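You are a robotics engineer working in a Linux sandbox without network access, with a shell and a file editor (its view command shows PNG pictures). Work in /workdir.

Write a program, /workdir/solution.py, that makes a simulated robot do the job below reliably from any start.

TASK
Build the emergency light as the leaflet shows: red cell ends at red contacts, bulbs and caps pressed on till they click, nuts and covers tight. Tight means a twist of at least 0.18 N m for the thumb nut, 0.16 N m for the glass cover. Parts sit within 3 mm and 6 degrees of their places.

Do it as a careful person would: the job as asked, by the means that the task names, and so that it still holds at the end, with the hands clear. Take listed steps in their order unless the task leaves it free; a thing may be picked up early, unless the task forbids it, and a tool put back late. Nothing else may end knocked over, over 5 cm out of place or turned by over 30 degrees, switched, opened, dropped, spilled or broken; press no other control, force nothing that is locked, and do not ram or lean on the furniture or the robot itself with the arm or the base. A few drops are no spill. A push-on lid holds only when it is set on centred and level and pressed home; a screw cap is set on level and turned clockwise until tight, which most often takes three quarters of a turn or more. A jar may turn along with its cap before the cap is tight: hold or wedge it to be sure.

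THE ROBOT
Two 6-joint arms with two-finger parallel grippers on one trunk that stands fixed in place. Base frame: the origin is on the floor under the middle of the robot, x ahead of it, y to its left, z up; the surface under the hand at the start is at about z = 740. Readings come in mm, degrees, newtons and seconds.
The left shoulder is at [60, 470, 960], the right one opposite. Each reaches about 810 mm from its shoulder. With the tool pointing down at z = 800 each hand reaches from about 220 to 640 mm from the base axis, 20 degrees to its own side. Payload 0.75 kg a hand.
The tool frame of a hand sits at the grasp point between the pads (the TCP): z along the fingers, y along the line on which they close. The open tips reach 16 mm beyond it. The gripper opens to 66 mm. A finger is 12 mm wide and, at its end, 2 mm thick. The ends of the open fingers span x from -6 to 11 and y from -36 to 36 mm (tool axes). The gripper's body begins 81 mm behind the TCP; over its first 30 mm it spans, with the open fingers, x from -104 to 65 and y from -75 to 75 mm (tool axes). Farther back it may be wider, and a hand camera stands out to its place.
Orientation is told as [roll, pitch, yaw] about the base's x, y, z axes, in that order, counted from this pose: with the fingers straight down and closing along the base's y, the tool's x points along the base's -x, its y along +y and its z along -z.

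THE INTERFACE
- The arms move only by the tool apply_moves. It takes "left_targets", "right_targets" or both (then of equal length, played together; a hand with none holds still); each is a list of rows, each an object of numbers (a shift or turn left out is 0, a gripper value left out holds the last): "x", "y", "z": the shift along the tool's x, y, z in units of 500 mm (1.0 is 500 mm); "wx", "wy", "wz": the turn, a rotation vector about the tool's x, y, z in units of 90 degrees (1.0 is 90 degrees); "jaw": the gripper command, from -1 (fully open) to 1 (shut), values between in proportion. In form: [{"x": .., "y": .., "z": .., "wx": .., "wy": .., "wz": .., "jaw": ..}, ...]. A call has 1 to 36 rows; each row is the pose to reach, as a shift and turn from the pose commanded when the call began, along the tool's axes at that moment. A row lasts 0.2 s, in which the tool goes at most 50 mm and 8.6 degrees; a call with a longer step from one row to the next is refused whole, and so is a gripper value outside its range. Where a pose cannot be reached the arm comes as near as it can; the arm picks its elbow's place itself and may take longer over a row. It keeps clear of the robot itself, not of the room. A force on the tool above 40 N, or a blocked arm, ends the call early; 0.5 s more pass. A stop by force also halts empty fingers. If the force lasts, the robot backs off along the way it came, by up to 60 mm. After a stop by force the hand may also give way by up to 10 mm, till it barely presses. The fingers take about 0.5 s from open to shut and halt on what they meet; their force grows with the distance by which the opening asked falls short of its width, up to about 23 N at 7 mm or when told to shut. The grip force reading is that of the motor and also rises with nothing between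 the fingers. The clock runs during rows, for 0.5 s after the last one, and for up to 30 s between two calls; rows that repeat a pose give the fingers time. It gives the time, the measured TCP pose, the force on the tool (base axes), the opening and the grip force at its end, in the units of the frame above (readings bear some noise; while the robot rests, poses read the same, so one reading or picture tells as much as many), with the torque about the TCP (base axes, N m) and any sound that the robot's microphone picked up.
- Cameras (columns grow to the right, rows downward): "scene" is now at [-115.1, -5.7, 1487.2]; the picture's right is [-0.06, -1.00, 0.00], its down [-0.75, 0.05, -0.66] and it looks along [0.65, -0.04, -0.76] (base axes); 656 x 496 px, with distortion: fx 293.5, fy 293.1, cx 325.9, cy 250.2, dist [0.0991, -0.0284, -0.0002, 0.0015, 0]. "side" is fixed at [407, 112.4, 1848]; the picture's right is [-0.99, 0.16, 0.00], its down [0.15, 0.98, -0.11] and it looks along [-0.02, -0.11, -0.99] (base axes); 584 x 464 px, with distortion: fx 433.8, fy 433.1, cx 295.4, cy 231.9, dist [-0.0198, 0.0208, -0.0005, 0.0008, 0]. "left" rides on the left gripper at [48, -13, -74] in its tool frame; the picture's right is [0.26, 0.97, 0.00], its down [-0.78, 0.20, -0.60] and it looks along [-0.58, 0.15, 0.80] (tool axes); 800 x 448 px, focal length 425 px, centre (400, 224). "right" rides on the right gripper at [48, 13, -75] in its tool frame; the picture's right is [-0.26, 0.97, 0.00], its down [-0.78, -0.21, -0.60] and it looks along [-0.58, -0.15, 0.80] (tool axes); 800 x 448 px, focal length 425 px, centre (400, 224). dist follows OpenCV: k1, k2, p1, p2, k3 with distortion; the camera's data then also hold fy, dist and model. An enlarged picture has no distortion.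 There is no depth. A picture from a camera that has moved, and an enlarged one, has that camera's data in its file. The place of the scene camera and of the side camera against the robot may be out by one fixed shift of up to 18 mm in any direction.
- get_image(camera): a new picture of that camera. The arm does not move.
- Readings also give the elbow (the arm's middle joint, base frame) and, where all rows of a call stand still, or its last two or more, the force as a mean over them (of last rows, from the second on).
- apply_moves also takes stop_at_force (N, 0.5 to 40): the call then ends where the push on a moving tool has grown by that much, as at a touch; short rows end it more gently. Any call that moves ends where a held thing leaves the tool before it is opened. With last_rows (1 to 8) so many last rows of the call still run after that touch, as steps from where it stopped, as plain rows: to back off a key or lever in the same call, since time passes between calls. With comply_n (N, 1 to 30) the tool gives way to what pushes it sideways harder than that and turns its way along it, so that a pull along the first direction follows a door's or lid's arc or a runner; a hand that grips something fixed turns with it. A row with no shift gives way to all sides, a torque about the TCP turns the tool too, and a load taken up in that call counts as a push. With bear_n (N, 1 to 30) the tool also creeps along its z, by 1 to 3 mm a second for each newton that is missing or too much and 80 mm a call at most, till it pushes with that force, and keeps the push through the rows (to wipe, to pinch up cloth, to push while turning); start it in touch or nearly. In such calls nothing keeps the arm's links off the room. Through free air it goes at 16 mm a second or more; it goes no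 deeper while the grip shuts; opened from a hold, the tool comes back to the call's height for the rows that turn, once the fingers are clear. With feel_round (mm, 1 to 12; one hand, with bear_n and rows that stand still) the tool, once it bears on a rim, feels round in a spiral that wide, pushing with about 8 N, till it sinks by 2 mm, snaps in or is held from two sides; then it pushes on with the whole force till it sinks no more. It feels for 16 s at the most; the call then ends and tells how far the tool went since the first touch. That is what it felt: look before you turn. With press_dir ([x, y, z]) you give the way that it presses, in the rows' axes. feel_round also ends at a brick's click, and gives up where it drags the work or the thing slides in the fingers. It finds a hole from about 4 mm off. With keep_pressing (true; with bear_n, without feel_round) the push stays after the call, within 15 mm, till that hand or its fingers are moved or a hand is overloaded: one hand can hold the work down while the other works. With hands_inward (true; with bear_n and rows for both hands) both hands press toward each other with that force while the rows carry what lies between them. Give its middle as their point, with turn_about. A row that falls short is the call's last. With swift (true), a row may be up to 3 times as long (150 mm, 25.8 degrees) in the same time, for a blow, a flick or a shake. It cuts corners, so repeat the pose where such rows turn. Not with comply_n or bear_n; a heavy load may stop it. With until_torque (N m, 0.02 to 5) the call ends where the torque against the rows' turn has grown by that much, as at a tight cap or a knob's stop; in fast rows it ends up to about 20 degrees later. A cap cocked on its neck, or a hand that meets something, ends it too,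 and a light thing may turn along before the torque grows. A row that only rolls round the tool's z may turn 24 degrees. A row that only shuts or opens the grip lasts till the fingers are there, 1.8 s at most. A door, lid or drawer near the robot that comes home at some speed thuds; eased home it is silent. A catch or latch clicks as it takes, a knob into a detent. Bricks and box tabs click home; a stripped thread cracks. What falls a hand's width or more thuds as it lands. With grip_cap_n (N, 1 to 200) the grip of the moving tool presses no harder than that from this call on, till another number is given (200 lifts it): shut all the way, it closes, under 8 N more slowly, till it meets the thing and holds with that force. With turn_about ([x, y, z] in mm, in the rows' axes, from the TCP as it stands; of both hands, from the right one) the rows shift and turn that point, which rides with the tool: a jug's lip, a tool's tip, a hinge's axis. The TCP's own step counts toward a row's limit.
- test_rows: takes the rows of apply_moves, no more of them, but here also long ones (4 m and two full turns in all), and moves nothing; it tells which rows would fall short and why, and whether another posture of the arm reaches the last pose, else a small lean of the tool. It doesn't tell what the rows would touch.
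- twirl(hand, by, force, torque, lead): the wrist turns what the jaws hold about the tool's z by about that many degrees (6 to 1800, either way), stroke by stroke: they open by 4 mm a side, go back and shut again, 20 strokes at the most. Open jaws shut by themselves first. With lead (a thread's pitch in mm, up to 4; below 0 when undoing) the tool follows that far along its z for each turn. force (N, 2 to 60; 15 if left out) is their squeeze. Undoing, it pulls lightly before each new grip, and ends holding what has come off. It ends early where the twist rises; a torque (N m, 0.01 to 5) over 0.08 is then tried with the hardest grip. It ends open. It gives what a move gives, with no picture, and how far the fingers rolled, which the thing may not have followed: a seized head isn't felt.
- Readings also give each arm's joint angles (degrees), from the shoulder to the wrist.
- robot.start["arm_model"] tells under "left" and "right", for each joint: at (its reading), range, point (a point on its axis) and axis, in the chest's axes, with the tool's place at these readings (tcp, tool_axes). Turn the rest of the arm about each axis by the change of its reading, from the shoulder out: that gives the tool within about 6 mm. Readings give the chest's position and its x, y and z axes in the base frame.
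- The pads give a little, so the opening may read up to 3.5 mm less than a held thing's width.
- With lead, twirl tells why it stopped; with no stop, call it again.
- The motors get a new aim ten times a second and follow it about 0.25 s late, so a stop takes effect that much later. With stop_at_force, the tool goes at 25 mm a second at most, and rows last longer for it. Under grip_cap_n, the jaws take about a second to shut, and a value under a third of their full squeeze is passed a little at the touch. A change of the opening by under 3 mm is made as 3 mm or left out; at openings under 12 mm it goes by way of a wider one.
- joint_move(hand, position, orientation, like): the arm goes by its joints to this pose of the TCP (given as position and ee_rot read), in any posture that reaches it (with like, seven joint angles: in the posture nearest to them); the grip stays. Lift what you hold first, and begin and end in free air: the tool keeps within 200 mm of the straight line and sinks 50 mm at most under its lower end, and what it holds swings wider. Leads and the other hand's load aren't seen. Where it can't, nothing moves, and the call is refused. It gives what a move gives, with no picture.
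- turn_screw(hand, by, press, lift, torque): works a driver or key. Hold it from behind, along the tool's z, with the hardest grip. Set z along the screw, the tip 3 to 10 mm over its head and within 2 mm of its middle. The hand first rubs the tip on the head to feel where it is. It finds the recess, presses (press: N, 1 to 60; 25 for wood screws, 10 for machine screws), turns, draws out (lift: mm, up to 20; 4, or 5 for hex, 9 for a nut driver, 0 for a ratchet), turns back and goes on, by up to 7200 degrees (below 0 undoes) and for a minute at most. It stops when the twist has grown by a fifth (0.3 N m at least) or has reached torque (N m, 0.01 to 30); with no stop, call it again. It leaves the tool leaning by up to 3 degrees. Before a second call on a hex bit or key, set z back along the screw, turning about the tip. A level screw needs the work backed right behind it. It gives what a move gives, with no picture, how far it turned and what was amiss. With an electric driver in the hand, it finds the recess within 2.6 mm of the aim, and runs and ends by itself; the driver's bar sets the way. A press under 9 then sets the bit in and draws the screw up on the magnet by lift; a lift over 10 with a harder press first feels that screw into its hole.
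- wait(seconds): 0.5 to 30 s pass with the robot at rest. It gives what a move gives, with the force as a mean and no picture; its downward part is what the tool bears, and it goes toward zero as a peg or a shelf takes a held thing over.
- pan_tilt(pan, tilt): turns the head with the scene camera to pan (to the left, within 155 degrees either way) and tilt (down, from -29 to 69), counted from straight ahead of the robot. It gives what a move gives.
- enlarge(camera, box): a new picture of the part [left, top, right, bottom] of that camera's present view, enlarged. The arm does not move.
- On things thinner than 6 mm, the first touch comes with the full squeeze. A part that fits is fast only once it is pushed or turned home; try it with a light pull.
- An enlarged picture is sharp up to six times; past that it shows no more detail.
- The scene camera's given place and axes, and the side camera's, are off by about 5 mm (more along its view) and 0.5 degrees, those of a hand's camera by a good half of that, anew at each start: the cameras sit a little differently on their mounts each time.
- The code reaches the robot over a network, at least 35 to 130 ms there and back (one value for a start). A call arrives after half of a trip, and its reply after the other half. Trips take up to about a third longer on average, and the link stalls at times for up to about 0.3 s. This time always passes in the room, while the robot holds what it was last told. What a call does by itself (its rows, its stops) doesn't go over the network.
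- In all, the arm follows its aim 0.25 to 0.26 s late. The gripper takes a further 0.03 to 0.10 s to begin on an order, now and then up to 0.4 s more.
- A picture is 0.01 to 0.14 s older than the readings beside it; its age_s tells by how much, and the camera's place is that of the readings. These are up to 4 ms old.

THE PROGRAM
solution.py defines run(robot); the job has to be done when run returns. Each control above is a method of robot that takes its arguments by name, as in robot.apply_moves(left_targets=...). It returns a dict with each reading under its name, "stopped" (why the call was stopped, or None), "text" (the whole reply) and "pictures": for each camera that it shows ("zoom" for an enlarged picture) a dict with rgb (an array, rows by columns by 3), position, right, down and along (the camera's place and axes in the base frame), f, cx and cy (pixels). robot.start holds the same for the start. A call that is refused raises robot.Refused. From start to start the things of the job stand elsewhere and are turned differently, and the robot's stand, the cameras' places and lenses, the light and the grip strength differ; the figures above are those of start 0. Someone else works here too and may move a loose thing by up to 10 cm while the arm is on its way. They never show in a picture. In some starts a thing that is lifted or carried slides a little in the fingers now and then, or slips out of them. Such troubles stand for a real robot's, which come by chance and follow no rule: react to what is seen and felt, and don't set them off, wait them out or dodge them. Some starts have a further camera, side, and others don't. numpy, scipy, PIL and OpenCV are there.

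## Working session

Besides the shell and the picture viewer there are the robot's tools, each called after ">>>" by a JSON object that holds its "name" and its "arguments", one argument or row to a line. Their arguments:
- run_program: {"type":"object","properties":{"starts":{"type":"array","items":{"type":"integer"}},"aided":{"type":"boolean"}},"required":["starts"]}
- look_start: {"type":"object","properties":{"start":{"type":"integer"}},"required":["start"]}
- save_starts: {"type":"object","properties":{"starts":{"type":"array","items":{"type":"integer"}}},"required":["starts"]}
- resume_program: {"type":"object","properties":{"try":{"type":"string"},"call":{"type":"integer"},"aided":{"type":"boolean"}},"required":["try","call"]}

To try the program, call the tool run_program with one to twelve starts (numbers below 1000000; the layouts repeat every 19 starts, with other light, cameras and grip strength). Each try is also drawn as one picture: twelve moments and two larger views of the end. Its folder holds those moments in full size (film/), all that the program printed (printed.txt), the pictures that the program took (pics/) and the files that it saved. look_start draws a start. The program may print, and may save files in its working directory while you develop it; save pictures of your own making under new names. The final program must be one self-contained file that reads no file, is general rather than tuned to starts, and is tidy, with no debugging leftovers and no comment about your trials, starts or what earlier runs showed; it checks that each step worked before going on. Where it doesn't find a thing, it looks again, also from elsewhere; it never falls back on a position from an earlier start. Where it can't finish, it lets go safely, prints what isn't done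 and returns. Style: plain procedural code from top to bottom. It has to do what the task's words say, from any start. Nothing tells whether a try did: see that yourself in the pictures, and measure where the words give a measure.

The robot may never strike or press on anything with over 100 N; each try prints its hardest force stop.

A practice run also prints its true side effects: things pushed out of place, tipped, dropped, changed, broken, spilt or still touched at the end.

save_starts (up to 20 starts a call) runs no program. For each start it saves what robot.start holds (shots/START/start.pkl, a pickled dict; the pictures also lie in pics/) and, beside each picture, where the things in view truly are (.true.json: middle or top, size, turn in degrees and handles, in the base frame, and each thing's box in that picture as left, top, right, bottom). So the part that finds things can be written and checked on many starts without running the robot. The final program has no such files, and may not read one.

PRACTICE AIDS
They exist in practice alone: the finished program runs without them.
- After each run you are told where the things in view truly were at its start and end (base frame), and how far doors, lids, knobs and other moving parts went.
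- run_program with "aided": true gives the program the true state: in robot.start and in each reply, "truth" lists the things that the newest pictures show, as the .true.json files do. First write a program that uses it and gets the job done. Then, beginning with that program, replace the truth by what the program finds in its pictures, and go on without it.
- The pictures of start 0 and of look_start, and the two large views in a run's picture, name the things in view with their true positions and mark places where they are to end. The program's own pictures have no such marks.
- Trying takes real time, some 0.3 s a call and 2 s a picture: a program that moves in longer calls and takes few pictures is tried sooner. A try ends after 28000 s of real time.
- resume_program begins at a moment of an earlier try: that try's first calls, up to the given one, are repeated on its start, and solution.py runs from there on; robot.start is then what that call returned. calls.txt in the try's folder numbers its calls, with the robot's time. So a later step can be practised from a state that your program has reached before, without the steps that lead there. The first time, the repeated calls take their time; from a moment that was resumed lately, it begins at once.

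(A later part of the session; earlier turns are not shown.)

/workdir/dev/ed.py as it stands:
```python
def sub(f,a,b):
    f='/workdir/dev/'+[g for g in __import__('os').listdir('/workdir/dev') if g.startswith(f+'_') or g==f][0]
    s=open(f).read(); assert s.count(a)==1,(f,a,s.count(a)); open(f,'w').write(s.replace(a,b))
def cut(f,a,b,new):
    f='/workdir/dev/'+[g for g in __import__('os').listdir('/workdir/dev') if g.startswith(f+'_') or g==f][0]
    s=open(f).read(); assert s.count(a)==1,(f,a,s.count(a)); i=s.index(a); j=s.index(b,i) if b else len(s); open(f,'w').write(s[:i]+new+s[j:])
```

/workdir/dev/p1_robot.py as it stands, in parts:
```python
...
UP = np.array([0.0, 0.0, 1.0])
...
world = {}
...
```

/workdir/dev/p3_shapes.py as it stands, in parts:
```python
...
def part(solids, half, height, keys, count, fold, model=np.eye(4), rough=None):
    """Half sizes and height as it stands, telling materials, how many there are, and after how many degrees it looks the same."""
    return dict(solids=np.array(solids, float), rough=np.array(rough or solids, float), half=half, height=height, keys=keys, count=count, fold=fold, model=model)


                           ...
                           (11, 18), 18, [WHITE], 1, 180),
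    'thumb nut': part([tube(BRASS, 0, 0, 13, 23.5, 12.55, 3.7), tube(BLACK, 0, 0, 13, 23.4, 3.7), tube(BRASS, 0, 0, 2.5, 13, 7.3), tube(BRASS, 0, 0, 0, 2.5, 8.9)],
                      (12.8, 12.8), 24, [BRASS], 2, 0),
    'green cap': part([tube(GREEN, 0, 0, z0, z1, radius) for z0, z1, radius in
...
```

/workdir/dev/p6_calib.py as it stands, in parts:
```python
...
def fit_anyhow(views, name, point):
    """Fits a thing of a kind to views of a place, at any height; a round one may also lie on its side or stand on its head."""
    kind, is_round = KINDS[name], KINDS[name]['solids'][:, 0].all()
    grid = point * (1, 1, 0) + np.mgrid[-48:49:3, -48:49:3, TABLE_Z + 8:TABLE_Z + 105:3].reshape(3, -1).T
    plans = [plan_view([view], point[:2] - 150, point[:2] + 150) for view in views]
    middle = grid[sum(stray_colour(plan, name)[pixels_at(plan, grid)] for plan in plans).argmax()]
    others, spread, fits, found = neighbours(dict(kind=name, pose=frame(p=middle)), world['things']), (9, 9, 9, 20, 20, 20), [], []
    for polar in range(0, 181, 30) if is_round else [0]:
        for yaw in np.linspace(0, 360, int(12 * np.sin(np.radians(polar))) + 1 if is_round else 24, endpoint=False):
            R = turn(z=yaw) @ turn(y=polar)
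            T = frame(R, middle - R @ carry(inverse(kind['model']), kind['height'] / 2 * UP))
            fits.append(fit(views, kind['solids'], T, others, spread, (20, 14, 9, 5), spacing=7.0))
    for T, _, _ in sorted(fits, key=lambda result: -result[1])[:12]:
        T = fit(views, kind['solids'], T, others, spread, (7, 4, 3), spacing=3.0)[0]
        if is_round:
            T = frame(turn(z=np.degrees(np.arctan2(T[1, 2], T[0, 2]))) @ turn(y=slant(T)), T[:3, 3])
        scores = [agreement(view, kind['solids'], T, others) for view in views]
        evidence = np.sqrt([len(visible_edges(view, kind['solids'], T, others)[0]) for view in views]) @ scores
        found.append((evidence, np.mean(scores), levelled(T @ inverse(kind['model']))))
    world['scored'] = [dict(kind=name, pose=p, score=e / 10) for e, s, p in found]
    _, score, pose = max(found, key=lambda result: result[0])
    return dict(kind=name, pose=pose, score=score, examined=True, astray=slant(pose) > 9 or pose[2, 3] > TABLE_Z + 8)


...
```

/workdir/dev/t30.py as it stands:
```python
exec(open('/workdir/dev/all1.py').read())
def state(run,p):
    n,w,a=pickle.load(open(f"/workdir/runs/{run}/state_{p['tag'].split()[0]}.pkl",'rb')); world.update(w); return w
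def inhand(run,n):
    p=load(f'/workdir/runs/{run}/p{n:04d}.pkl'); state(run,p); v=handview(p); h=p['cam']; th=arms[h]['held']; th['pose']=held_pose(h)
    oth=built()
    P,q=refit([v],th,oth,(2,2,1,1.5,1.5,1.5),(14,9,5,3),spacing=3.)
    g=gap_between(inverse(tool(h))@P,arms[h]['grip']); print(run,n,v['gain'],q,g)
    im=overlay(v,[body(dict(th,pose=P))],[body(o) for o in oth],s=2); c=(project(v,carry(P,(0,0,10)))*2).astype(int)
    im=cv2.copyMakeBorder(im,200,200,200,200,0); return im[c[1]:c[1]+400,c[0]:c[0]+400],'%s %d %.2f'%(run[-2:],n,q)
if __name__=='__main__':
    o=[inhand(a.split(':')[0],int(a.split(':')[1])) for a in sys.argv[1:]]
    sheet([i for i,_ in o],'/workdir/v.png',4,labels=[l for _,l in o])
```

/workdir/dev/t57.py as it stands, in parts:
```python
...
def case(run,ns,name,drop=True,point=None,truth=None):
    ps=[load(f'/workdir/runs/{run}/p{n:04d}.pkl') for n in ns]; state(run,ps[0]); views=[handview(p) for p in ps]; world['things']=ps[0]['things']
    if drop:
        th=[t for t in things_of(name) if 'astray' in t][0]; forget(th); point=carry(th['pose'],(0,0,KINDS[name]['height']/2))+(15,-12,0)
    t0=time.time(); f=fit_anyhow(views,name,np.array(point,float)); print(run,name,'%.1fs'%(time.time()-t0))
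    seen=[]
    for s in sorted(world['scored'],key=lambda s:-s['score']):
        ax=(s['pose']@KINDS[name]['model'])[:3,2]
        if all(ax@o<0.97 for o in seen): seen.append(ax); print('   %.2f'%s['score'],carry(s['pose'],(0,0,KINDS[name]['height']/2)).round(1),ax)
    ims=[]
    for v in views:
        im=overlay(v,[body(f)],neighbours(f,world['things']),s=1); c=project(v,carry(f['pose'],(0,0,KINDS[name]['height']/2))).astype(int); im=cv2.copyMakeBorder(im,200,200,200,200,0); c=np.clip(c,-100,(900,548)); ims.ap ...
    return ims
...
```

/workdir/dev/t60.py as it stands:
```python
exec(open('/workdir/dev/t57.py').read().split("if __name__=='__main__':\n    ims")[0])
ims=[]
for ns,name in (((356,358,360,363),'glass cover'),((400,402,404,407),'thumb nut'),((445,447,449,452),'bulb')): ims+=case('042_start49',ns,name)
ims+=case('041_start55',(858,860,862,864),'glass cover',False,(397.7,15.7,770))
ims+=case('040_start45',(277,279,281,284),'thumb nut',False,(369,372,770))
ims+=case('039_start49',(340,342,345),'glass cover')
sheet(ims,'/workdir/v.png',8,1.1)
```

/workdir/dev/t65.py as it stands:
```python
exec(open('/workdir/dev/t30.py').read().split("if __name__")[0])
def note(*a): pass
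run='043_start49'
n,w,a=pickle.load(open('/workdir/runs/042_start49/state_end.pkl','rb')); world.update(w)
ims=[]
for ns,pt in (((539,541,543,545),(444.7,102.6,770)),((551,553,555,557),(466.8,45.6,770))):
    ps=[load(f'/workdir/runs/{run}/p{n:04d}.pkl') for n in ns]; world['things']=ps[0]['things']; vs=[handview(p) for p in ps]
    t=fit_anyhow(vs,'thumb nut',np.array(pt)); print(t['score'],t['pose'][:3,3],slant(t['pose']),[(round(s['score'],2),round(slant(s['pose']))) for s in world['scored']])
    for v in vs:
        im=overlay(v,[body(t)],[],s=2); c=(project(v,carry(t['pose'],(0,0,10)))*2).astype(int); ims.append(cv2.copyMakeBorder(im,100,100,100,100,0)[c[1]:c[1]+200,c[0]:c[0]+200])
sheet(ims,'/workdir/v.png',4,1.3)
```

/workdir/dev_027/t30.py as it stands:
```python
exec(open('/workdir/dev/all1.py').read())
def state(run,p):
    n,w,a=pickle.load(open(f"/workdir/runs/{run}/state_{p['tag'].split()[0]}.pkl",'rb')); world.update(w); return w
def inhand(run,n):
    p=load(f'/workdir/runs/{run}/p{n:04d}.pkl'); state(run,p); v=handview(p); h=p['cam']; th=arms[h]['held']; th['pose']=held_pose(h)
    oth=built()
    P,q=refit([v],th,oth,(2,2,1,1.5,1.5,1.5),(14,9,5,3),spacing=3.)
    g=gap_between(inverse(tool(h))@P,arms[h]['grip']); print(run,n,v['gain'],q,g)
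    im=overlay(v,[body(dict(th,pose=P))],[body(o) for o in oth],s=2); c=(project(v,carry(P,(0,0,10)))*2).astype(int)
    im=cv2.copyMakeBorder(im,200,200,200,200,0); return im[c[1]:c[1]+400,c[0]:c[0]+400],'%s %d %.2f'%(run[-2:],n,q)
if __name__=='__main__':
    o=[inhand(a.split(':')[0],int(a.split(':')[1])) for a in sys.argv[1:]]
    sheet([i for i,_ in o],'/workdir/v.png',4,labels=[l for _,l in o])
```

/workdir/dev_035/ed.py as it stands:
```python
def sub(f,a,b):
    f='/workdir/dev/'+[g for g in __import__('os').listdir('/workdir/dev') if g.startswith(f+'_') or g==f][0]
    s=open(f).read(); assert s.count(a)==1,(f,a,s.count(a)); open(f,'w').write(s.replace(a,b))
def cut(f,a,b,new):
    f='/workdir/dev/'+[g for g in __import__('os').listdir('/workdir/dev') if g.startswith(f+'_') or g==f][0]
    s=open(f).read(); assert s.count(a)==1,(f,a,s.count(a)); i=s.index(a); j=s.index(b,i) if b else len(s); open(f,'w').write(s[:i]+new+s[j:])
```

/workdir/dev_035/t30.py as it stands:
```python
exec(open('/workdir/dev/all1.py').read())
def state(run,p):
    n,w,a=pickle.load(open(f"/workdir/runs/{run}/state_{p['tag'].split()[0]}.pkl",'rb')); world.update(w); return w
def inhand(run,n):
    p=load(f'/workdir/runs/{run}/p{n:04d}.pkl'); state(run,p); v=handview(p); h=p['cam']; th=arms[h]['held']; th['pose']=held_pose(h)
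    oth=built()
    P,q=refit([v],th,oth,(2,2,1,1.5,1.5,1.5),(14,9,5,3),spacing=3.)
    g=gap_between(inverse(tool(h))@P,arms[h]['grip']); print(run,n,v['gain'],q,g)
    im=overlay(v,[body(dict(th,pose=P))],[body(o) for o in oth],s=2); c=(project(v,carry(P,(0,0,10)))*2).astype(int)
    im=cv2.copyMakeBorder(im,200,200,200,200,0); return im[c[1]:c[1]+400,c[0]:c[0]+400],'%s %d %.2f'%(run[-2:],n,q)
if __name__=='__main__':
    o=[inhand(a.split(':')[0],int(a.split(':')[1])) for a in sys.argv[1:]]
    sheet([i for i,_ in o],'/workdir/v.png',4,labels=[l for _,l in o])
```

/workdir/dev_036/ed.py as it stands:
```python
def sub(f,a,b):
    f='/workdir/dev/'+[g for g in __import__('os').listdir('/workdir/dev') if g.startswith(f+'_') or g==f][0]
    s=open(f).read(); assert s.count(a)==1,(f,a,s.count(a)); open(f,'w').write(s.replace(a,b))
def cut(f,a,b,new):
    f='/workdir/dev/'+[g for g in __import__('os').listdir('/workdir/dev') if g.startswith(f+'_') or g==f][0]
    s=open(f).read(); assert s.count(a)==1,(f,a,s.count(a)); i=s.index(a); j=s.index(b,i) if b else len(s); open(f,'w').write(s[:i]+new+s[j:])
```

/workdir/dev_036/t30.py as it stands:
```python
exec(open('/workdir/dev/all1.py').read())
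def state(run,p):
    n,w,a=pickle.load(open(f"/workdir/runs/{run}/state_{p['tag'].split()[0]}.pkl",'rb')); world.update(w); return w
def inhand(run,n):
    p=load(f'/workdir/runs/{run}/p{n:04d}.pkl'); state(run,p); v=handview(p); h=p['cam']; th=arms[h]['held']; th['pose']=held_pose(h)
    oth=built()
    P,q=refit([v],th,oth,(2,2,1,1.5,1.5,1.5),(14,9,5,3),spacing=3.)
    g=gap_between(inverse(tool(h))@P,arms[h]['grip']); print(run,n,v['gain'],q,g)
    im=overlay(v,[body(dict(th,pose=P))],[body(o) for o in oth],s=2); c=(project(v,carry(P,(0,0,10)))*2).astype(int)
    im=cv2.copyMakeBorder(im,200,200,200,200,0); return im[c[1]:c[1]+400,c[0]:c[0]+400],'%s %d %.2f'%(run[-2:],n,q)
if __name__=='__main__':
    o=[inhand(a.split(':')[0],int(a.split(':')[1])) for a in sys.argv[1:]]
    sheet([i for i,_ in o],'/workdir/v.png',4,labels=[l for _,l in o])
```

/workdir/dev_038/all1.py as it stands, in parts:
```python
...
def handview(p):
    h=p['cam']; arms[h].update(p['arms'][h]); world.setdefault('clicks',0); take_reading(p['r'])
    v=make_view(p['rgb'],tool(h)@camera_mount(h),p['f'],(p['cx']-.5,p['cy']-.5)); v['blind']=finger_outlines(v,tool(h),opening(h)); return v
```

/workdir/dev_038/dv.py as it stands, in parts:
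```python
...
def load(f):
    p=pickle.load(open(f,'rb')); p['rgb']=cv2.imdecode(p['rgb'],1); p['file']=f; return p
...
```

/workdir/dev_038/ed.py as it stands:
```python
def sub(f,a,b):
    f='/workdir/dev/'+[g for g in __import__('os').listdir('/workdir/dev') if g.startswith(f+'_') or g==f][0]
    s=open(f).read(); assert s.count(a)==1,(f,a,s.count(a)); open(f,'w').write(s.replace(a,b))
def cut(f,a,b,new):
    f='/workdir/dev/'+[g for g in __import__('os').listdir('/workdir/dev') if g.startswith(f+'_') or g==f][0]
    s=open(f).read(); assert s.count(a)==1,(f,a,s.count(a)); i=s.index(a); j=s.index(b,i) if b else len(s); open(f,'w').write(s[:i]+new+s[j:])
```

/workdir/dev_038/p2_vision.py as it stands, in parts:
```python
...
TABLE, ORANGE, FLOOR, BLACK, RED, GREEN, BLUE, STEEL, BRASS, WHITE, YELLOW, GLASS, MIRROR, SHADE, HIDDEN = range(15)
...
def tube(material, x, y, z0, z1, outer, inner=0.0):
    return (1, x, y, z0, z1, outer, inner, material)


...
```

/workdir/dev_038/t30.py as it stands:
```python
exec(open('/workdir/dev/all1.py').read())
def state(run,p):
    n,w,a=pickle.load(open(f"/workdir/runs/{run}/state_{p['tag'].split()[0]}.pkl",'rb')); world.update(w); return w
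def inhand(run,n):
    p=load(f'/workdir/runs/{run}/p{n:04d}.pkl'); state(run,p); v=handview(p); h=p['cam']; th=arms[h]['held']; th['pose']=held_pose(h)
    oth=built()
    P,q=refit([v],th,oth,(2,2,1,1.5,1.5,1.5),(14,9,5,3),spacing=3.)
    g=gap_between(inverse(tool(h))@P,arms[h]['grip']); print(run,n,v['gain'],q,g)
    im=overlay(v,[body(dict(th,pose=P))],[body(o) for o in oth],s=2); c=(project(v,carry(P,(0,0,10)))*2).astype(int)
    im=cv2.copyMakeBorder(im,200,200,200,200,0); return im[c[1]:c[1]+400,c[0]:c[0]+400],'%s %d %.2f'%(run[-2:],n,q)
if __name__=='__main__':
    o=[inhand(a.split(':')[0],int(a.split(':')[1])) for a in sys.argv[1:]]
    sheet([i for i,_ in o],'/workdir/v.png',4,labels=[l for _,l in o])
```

View /workdir/v.png

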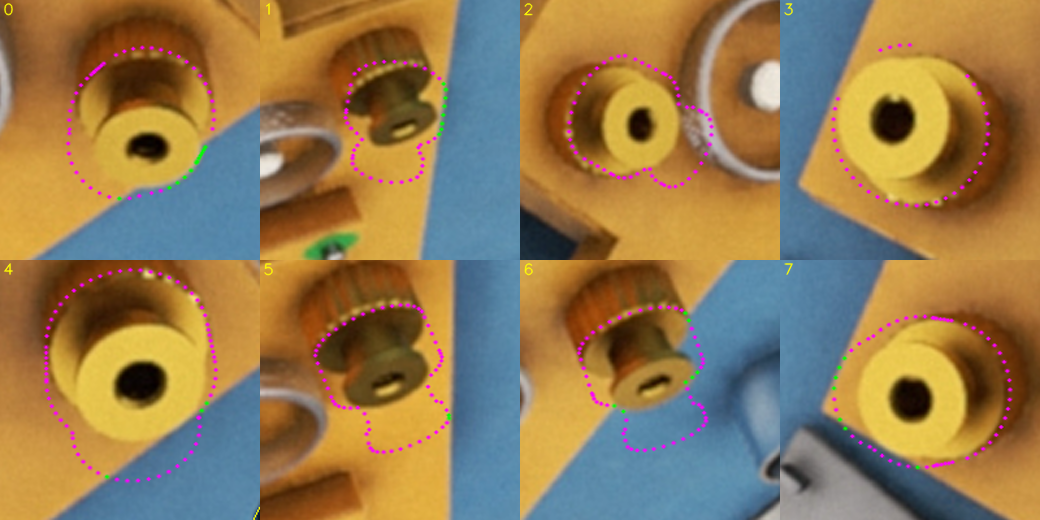

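```bash
cd /workdir && export OMP_NUM_THREADS=1 && python - <<'E'
exec(open('/workdir/dev/ed.py').read())
sub('p3',"""part([tube(BRASS, 0, 0, 13, 23.5, 12.55, 3.7), tube(BLACK, 0, 0, 13, 23.4, 3.7), tube(BRASS, 0, 0, 2.5, 13, 7.3), tube(BRASS, 0, 0, 0, 2.5, 8.9)],
                      (12.8""","""part([tube(BRASS, 0, 0, z0, z1, radius, 3.7) for z0, z1, radius in ((13, 23.5, 12.55), (2.5, 13, 7.3), (0, 2.5, 8.9))]
                      + [tube(BLACK, 0, 0, 0.1, 23.4, 3.7)], (12.8""")
E
python dev/t65.py; sed -n 75,231p dev/p2_vision.py
```

```text
0.10888441225030208 [470.32  88.38 823.  ] 175.5944539013568 [(np.float64(0.28), 62), (np.float64(0.26), 129), (np.float64(0.32), 176), (np.float64(0.25), 93), (np.float64(0.26), 62), (np.float64(0.24), 120), (np.float64(0.21), 27), (np.float64(0.3), 131), (np.float64(0.26), 152), (np.float64(0.24), 33), (np.float64(0.2), 91), (np.float64(0.16), 91)]
0.14311453267466842 [473.04  82.01 818.38] 157.66955159446036 [(np.float64(0.34), 154), (np.float64(0.27), 34), (np.float64(0.37), 158), (np.float64(0.25), 150), (np.float64(0.25), 90), (np.float64(0.25), 56), (np.float64(0.22), 122), (np.float64(0.32), 173), (np.float64(0.2), 59), (np.float64(0.22), 61), (np.float64(0.21), 124), (np.float64(0.25), 132)]
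            if is_round:
                mid = -(ox * D[:, 0] + oy * D[:, 1]) / flat
                miss = ox * ox + oy * oy - mid * mid * flat
                half = np.sqrt(np.maximum(a * a - miss, 0) / flat)
                wall_in, wall_out = mid - half, mid + half
            else:
                cx, cy = -ox / D[:, 0], -oy / D[:, 1]
                hx, hy = a / np.abs(D[:, 0]), b / np.abs(D[:, 1])
                wall_in, wall_out = np.maximum(cx - hx, cy - hy), np.minimum(cx + hx, cy + hy)
            t, out = np.maximum(cap_in, wall_in), np.minimum(cap_out, wall_out)
            if is_round and b > 0:
                half = np.sqrt(np.maximum(b * b - miss, 0) / flat)
                t = np.where(np.abs(t - mid) < half, mid + half, t)
            hit = (t < out) & (t > 0) & (t < depth)
            depth[hit], material[hit], owner[hit] = t[hit], int(stuff), number
            side[hit] = t[hit] > cap_in[hit]
    for hull in view['blind']:
        edge = np.roll(hull, -1, 0) - hull
        offset = pixels[:, None, :] - hull
        inside = (edge[:, 0] * offset[..., 1] - edge[:, 1] * offset[..., 0] > -view['margin'] * np.linalg.norm(edge, axis=1)).all(1)
        material[inside] = HIDDEN
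    height, width = view['tint'].shape[:2]
    material[(pixels < 2).any(1) | (pixels[:, 0] > width - 3) | (pixels[:, 1] > height - 3)] = HIDDEN
    return depth, material, side, owner


def outline(solids, eye, step):
    """Points on the edges and round silhouettes of the solids, with their tangents."""
    points, tangents, recipe = [], [], []
    def line(a, b, k):
        a, b = np.array(a, float), np.array(b, float)
        n = int(np.linalg.norm(b - a) / step + 0.6)
        if n:
            points.append(a + np.outer((np.arange(n) + 0.5) / n, b - a))
            tangents.append(np.tile((b - a) / np.linalg.norm(b - a), (n, 1)))
            recipe.append(np.full(n, k))
    for k, (is_round, x, y, z0, z1, a, b, _) in enumerate(solids):
        levels = (z0, z1) if z1 - z0 > 0.3 else (z1,)
        if is_round:
            for radius in (a, b) if b > 0 else (a,):
                n = max(10, int(6.3 * radius / step))
                c, s = np.cos(np.arange(n) * 2 * np.pi / n), np.sin(np.arange(n) * 2 * np.pi / n)
                for z in levels:
                    points.append(np.c_[x + radius * c, y + radius * s, np.full(n, z)])
                    tangents.append(np.c_[-s, c, np.zeros(n)])
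                    recipe.append(np.full(n, k))
            away = np.hypot(eye[0] - x, eye[1] - y)
            for sign in (-1, 1) if away > a else ():
                angle = np.arctan2(eye[1] - y, eye[0] - x) + sign * np.arccos(a / away)
                px, py = x + a * np.cos(angle), y + a * np.sin(angle)
                line((px, py, z0), (px, py, z1), k)
        else:
            corners = [(x - a, y - b), (x + a, y - b), (x + a, y + b), (x - a, y + b)]
            for first, second in zip(corners, corners[1:] + corners[:1]):
                line(first + (z0,), first + (z1,), k)
                for z in levels:
                    line(first + (z,), second + (z,), k)
    return np.concatenate(points), np.concatenate(tangents), np.concatenate(recipe)


def visible_edges(view, solids, T, others, spacing=6.0):
    """The edge points of a thing that the view shows, their normals in the picture and the colours on their two sides."""
    eye = carry(inverse(T), view['T'][:3, 3])
    points, tangents, recipe = outline(solids, eye, spacing * np.linalg.norm(eye) / view['f'])
    pixels = project(view, carry(T, points))
    keep = ((pixels > 0) & (pixels < view['tint'].shape[1::-1])).all(1)
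    points, tangents, pixels, recipe = points[keep], tangents[keep], pixels[keep], recipe[keep]
    along = project(view, carry(T, points + 0.1 * tangents)) - pixels
    normals = along[:, ::-1] * (1, -1) / (np.linalg.norm(along, axis=1)[:, None] + 1e-9)
    probes = np.concatenate([pixels + d * normals for d in (-0.15, 0.15, -2.0, 2.0)])
    depth, material, side, _ = (a.reshape(4, -1) for a in cast(view, [(solids, T)] + list(others), probes))
    own = carry(inverse(view['T']), carry(T, points))[:, 2]
    slack = 1.0 + 3.5 * solids[recipe, 0] * np.abs(tangents[:, 2])
    keep = (np.abs(depth[:2] - own).min(0) < slack) & (depth[:2].min(0) > own - slack) & (material != HIDDEN).all(0)
    keep &= (material[0] != material[1]) & (material[:2] == material[2:]).all(0)
    keep &= np.linalg.norm(along, axis=1) > 0.03 * view['f'] / own
    return points[keep], normals[keep], view['tints'][material[2], side[2]][keep], view['tints'][material[3], side[3]][keep], recipe[keep]


def sample(image, pixels):
    return cv2.remap(image, pixels.astype(np.float32), None, cv2.INTER_LINEAR, borderMode=cv2.BORDER_REPLICATE)


def edge_strength(before, after, tint_a, tint_b):
    """From 0 to 1: how much the colours on two sides of a place look like the edge between two tints.

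    Shadows and glints upset brightness, so a clear change of hue counts by itself too.
    """
    best = 0
    for weight in np.float32([(1, 1, 1), (0.12, 1, 1)]):
        wanted, step = (tint_b - tint_a) * weight, (after - before) * weight
        size = np.maximum(np.linalg.norm(wanted, axis=-1), 0.25)
        rise = np.maximum((step * wanted).sum(-1), 0) / size
        best = np.maximum(best, np.tanh(rise / size * 1.6) * (rise / (np.linalg.norm(step, axis=-1) + 0.03)) ** 2)
    stray = (((before - tint_a) * (0.5, 1, 1)) ** 2 + ((after - tint_b) * (0.5, 1, 1)) ** 2).sum(-1)
    return best * np.exp(-stray * 0.9)


def find_edges(view, pixels, normals, tint_a, tint_b, reach):
    """Looks across each expected edge for the real one; gives its offset in pixels and its strength."""
    offsets = np.arange(-reach - 3, reach + 3.1, 0.5)
    along = normals[:, None, ::-1] * (1, -1)
    line = pixels[:, None] + normals[:, None] * offsets[:, None]
    strip = sum(sample(view['rgb'], line + d * along).astype(np.float32) for d in (-1.2, 0, 1.2)) / 3
    tint = features(strip)
    strength = edge_strength(tint[:, :-8], tint[:, 8:], tint_a[:, None], tint_b[:, None])
    strength = np.maximum(strength, view['plain'] * np.tanh(((tint[:, 8:] - tint[:, :-8]) ** 2).sum(-1) / 0.1))
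    slope = np.linalg.norm(strip[:, 6:-2] - strip[:, 2:-6], axis=-1)
    offsets = offsets[4:-4]
    peak = (slope[:, 1:-1] >= slope[:, :-2]) & (slope[:, 1:-1] > slope[:, 2:])
    score = peak * strength[:, 1:-1] * np.exp(-0.5 * (offsets[1:-1] / (1.3 * reach)) ** 2)
    row, best = np.arange(len(pixels)), score.argmax(1) + 1
    low, top, high = slope[row, best - 1], slope[row, best], slope[row, best + 1]
    shift = np.clip(0.5 * (high - low) / np.maximum(2 * top - low - high, 1e-6), -0.5, 0.5)
    return offsets[best] + 0.5 * shift, strength[row, best] * peak[row, best - 1]


def shift_search(view, solids, T, others, reach, stride, most=200):
    """Slides the expected edges over the picture, up to reach pixels; gives the best match and the pose for it."""
    points, normals, tint_a, tint_b, _ = visible_edges(view, solids, T, others, 4.0)
    if len(points) < 8:
        return 0.0, T
    pick = np.linspace(0, len(points) - 1, min(len(points), most)).astype(int)
    pixels, gap = project(view, carry(T, points[pick])), normals[pick] * (0.8 + 0.6 * stride)
    line = np.arange(-reach, reach + 0.1, stride)
    shifts = np.stack(np.meshgrid(line, line), -1).reshape(-1, 1, 2)
    before, after = sample(view['tint'], pixels - gap + shifts), sample(view['tint'], pixels + gap + shifts)
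    score = edge_strength(before, after, tint_a[pick], tint_b[pick]).mean(1)
    middle = carry(T, points[pick].mean(0))
    moved = on_level(view, project(view, middle) + shifts[score.argmax(), 0], middle[2])
    return float(score.max()), shifted(T, moved - middle)


def fit(views, solids, T, others=(), spread=(20, 20, 20, 5, 5, 5), reaches=(12, 6, 3), prior=None, spacing=5.0):
    """Moves a shape till its edges lie on those in the views; gives the pose, the share of edges found and how well they fix it."""
    prior, spread = T if prior is None else prior, np.array(spread, float)
    for reach in reaches:
        found = []
        for view in views:
            points, normals, tint_a, tint_b, _ = visible_edges(view, solids, T, others, spacing)
            if len(points):
                pixels = project(view, carry(T, points))
                offset, strength = find_edges(view, pixels, normals, tint_a, tint_b, reach)
                found.append((view, points, normals, (pixels * normals).sum(1) + offset, strength))
        if sum(len(f[1]) for f in found) < 12:
            return prior, 0.0, np.zeros((6, 6))
        strength = np.concatenate([f[4] for f in found])

        def misfit(pose):
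            return np.concatenate([(project(v, carry(pose, p)) * n).sum(1) - at for v, p, n, at, _ in found])
        for scale in np.geomspace(reach * 0.6, max(0.7, reach * 0.15), 5):
            miss = misfit(T)
            J = np.stack([(misfit(nudged(T, 0.01 * e)) - miss) / 0.01 for e in np.eye(6)], 1)
            weight = strength / (1 + (miss / scale) ** 2) ** 2 / (3 * scale) ** 2
            firmness = J.T * weight @ J
            T = nudged(T, -np.linalg.solve(firmness + np.diag(spread ** -2), J.T * weight @ miss + gap_between(T, prior) / spread ** 2))
    return T, float(np.sum((np.abs(misfit(T)) < 1.5) & (strength > 0.15)) / (len(strength) + 4)), firmness
```

View /workdir/v.png

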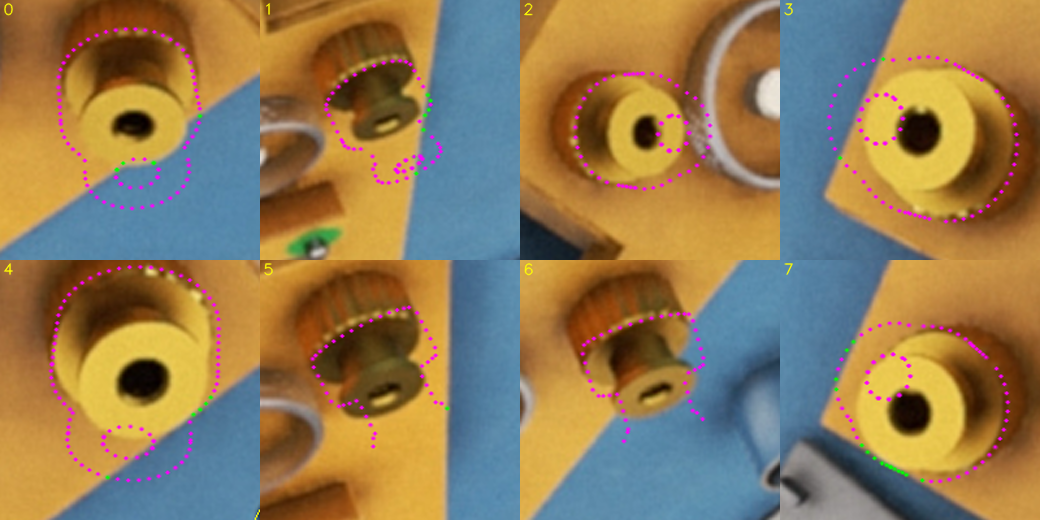

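```bash
cd /workdir && export OMP_NUM_THREADS=1 && python - <<'E'
exec(open('/workdir/dev/ed.py').read())
sub('p6',"""    for polar in range(0, 181, 30) if is_round else [0]:
""","""    for polar, share in [(0, 1), (180, 0)] + [(polar, 0.5) for polar in range(0, 181, 30)] if is_round else [(0, 0.5)]:
""")
sub('p6',"""kind['height'] / 2 * UP))
            fits.append""","""share * kind['height'] * UP))
            fits.append""")
E
python dev/t65.py; python dev/t60.py 2>&1 | grep -v '^   ' ; python dev/t60.py 2>&1 | grep -A2 '^0'; python dev/t65.py >/dev/null
```

```text
0.1464344982531455 [467.94  89.1  786.35] 0.0 [(np.float64(0.39), 0), (np.float64(0.31), 180), (np.float64(0.28), 62), (np.float64(0.26), 129), (np.float64(0.32), 176), (np.float64(0.25), 93), (np.float64(0.26), 62), (np.float64(0.24), 120), (np.float64(0.21), 27), (np.float64(0.3), 131), (np.float64(0.26), 152), (np.float64(0.24), 33)]
0.15007753677306906 [469.5   88.64 786.22] 0.0 [(np.float64(0.42), 0), (np.float64(0.34), 154), (np.float64(0.32), 179), (np.float64(0.27), 34), (np.float64(0.37), 158), (np.float64(0.25), 150), (np.float64(0.25), 90), (np.float64(0.25), 56), (np.float64(0.22), 122), (np.float64(0.32), 173), (np.float64(0.2), 59), (np.float64(0.22), 61)]
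042_start49 glass cover 6.2s
042_start49 thumb nut 4.5s
042_start49 bulb 3.2s
041_start55 glass cover 11.0s
040_start45 thumb nut 4.4s
039_start49 glass cover 4.7s
042_start49 glass cover 6.6s
   2.48 [ 368.6 -441.4  762.2] [ 0.02  0.02 -1.  ]
   1.40 [ 369.5 -440.6  761.8] [0. 0. 1.]
--
042_start49 thumb nut 4.5s
   1.13 [349.  240.4 754.5] [-0. -0. -1.]
   0.60 [349.7 242.  748. ] [0. 0. 1.]
--
042_start49 bulb 3.3s
   1.68 [ 350.2 -241.2  755.8] [ 0.02 -0.04 -1.  ]
   1.07 [ 350.5 -241.7  755.9] [0. 0. 1.]
--
041_start55 glass cover 11.1s
   2.73 [376.8  16.6 807.4] [0. 0. 1.]
   2.40 [377.   16.6 807.7] [-0.  0. -1.]
--
040_start45 thumb nut 4.3s
   0.76 [379.5 378.5 751.8] [-0.62 -0.78 -0.03]
   0.53 [379.2 377.5 751.3] [-0.71 -0.66  0.25]
--
039_start49 glass cover 4.6s
   1.63 [ 367.8 -418.4  770.8] [ 1.   -0.    0.03]
   1.43 [ 368.  -418.2  770.8] [-1.    0.   -0.03]
```

View /workdir/v.png

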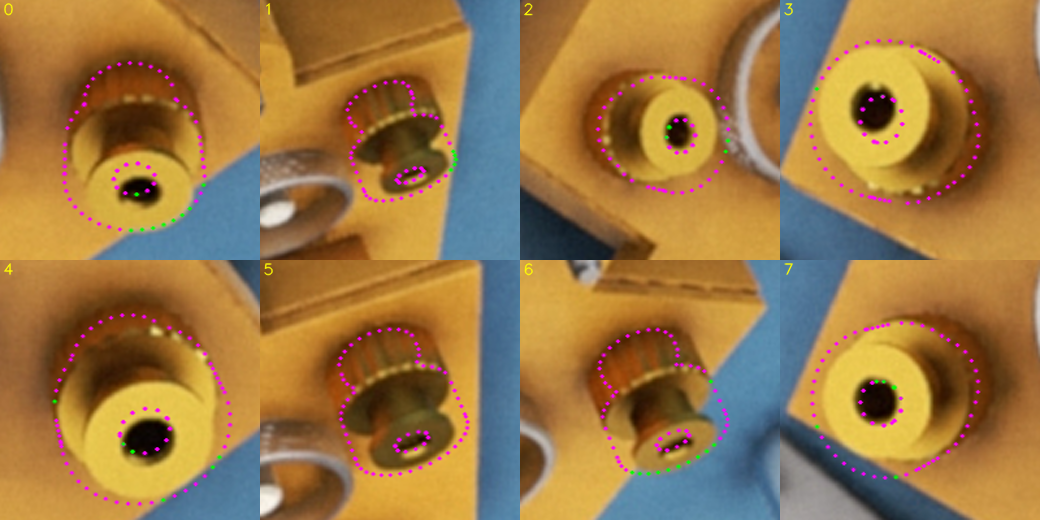

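```bash
cd /workdir && export OMP_NUM_THREADS=1 && sed -e 's/vs=\[handview(p) for p in ps\]/vs=[dict(handview(p),plain=0.6) for p in ps]/' -e 's/round(s\[.score.\],2)/round(float(s["score"]),2)/' dev/t65.py > dev/t66.py && python dev/t66.py; sed -i 's/views=\[handview(p) for p in ps\]/views=[dict(handview(p),plain=float(os.environ.get("PL",0))) for p in ps]/' dev/t57.py; PL=0.6 python dev/t60.py 2>&1 | grep -A2 '^0'
```

```text
0.4757213530504457 [469.67  88.36 811.43] 179.47195230806088 [(1.41, 179), (0.85, 11), (0.61, 158), (0.53, 69), (0.71, 163), (0.63, 177), (0.47, 33), (0.47, 92), (0.47, 32), (0.42, 123), (0.46, 150), (0.55, 94)]
0.4385568858538149 [470.06  88.28 811.26] 178.94293413530207 [(1.33, 179), (0.89, 0), (0.81, 158), (0.58, 156), (0.54, 90), (0.43, 60), (0.78, 32), (0.59, 57), (0.64, 105), (0.56, 177), (0.56, 96), (0.44, 131)]
042_start49 glass cover 6.2s
   2.53 [ 368.4 -441.5  762.4] [ 0.02  0.02 -1.  ]
   1.87 [ 368.7 -441.8  762.8] [0. 0. 1.]
--
042_start49 thumb nut 4.5s
   1.31 [349.  240.6 752.7] [-0.02  0.02 -1.  ]
   0.72 [349.7 238.9 753.3] [0. 0. 1.]
--
042_start49 bulb 3.4s
   1.66 [ 350.3 -240.9  755.8] [ 0.02  0.06 -1.  ]
   1.13 [ 350.7 -241.6  755.7] [0. 0. 1.]
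--
041_start55 glass cover 11.4s
   2.90 [376.7  16.6 807.4] [0. 0. 1.]
   2.60 [377.   16.6 807.7] [-0.  0. -1.]
--
040_start45 thumb nut 4.5s
   0.91 [379.4 378.2 751.8] [-0.64 -0.76 -0.  ]
   0.64 [379.  377.  751.2] [-0.71 -0.64  0.29]
--
039_start49 glass cover 4.7s
   1.75 [ 367.9 -418.4  770.7] [ 1.   -0.    0.03]
   1.60 [ 367.9 -418.1  770.6] [-1.    0.   -0.03]
```

```bash
cd /workdir && export OMP_NUM_THREADS=1 && cat > dev/t67.py <<'E'
exec(open('/workdir/dev/t30.py').read().split("if __name__")[0])
def note(*a): pass
n,w,a=pickle.load(open('/workdir/runs/042_start49/state_end.pkl','rb')); world.update(w)
run='043_start49'
for ns,pt in (((539,541,543,545),(430,-20,770)),((539,541,543,545),(500,200,770)),((551,553,555,557),(400,40,770))):
  for name in ('thumb nut','glass cover','bulb','cell','red cap','reflector'):
    out=[]
    for pl in (0,0.6):
        ps=[load(f'/workdir/runs/{run}/p{n:04d}.pkl') for n in ns]; world['things']=ps[0]['things']; vs=[dict(handview(p),plain=pl) for p in ps]
        t=fit_anyhow(vs,name,np.array(pt,float)); out.append(round(float(t['score']),2))
    print(pt,name,out,t['pose'][:3,3].round())
E
python dev/t67.py
```

```text
(430, -20, 770) thumb nut [0.07, 0.11] [394.  38. 806.]
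(430, -20, 770) glass cover [0.0, 0.01] [452.  41. 755.]
(430, -20, 770) bulb [0.0, 0.0] [436.  19. 737.]
(430, -20, 770) cell [0.01, 0.06] [443.   4. 799.]
(430, -20, 770) red cap [0.08, 0.1] [418.  -7. 793.]
(430, -20, 770) reflector [0.0, 0.01] [429.  16. 758.]
(500, 200, 770) thumb nut [0.03, 0.06] [455. 177. 847.]
(500, 200, 770) glass cover [0.1, 0.12] [497. 169. 708.]
(500, 200, 770) bulb [0.17, 0.3] [478. 154. 755.]
(500, 200, 770) cell [0.0, 0.04] [461. 172. 821.]
(500, 200, 770) red cap [0.0, 0.0] [473. 149. 736.]
(500, 200, 770) reflector [0.05, 0.09] [488. 141. 750.]
(400, 40, 770) thumb nut [0.06, 0.1] [427.  -1. 832.]
(400, 40, 770) glass cover [0.01, 0.02] [349. -13. 793.]
(400, 40, 770) bulb [0.01, 0.04] [386.  -5. 789.]
(400, 40, 770) cell [0.01, 0.04] [447.  -6. 792.]
(400, 40, 770) red cap [0.02, 0.04] [410.  -4. 841.]
(400, 40, 770) reflector [0.08, 0.08] [364.  -7. 796.]
```

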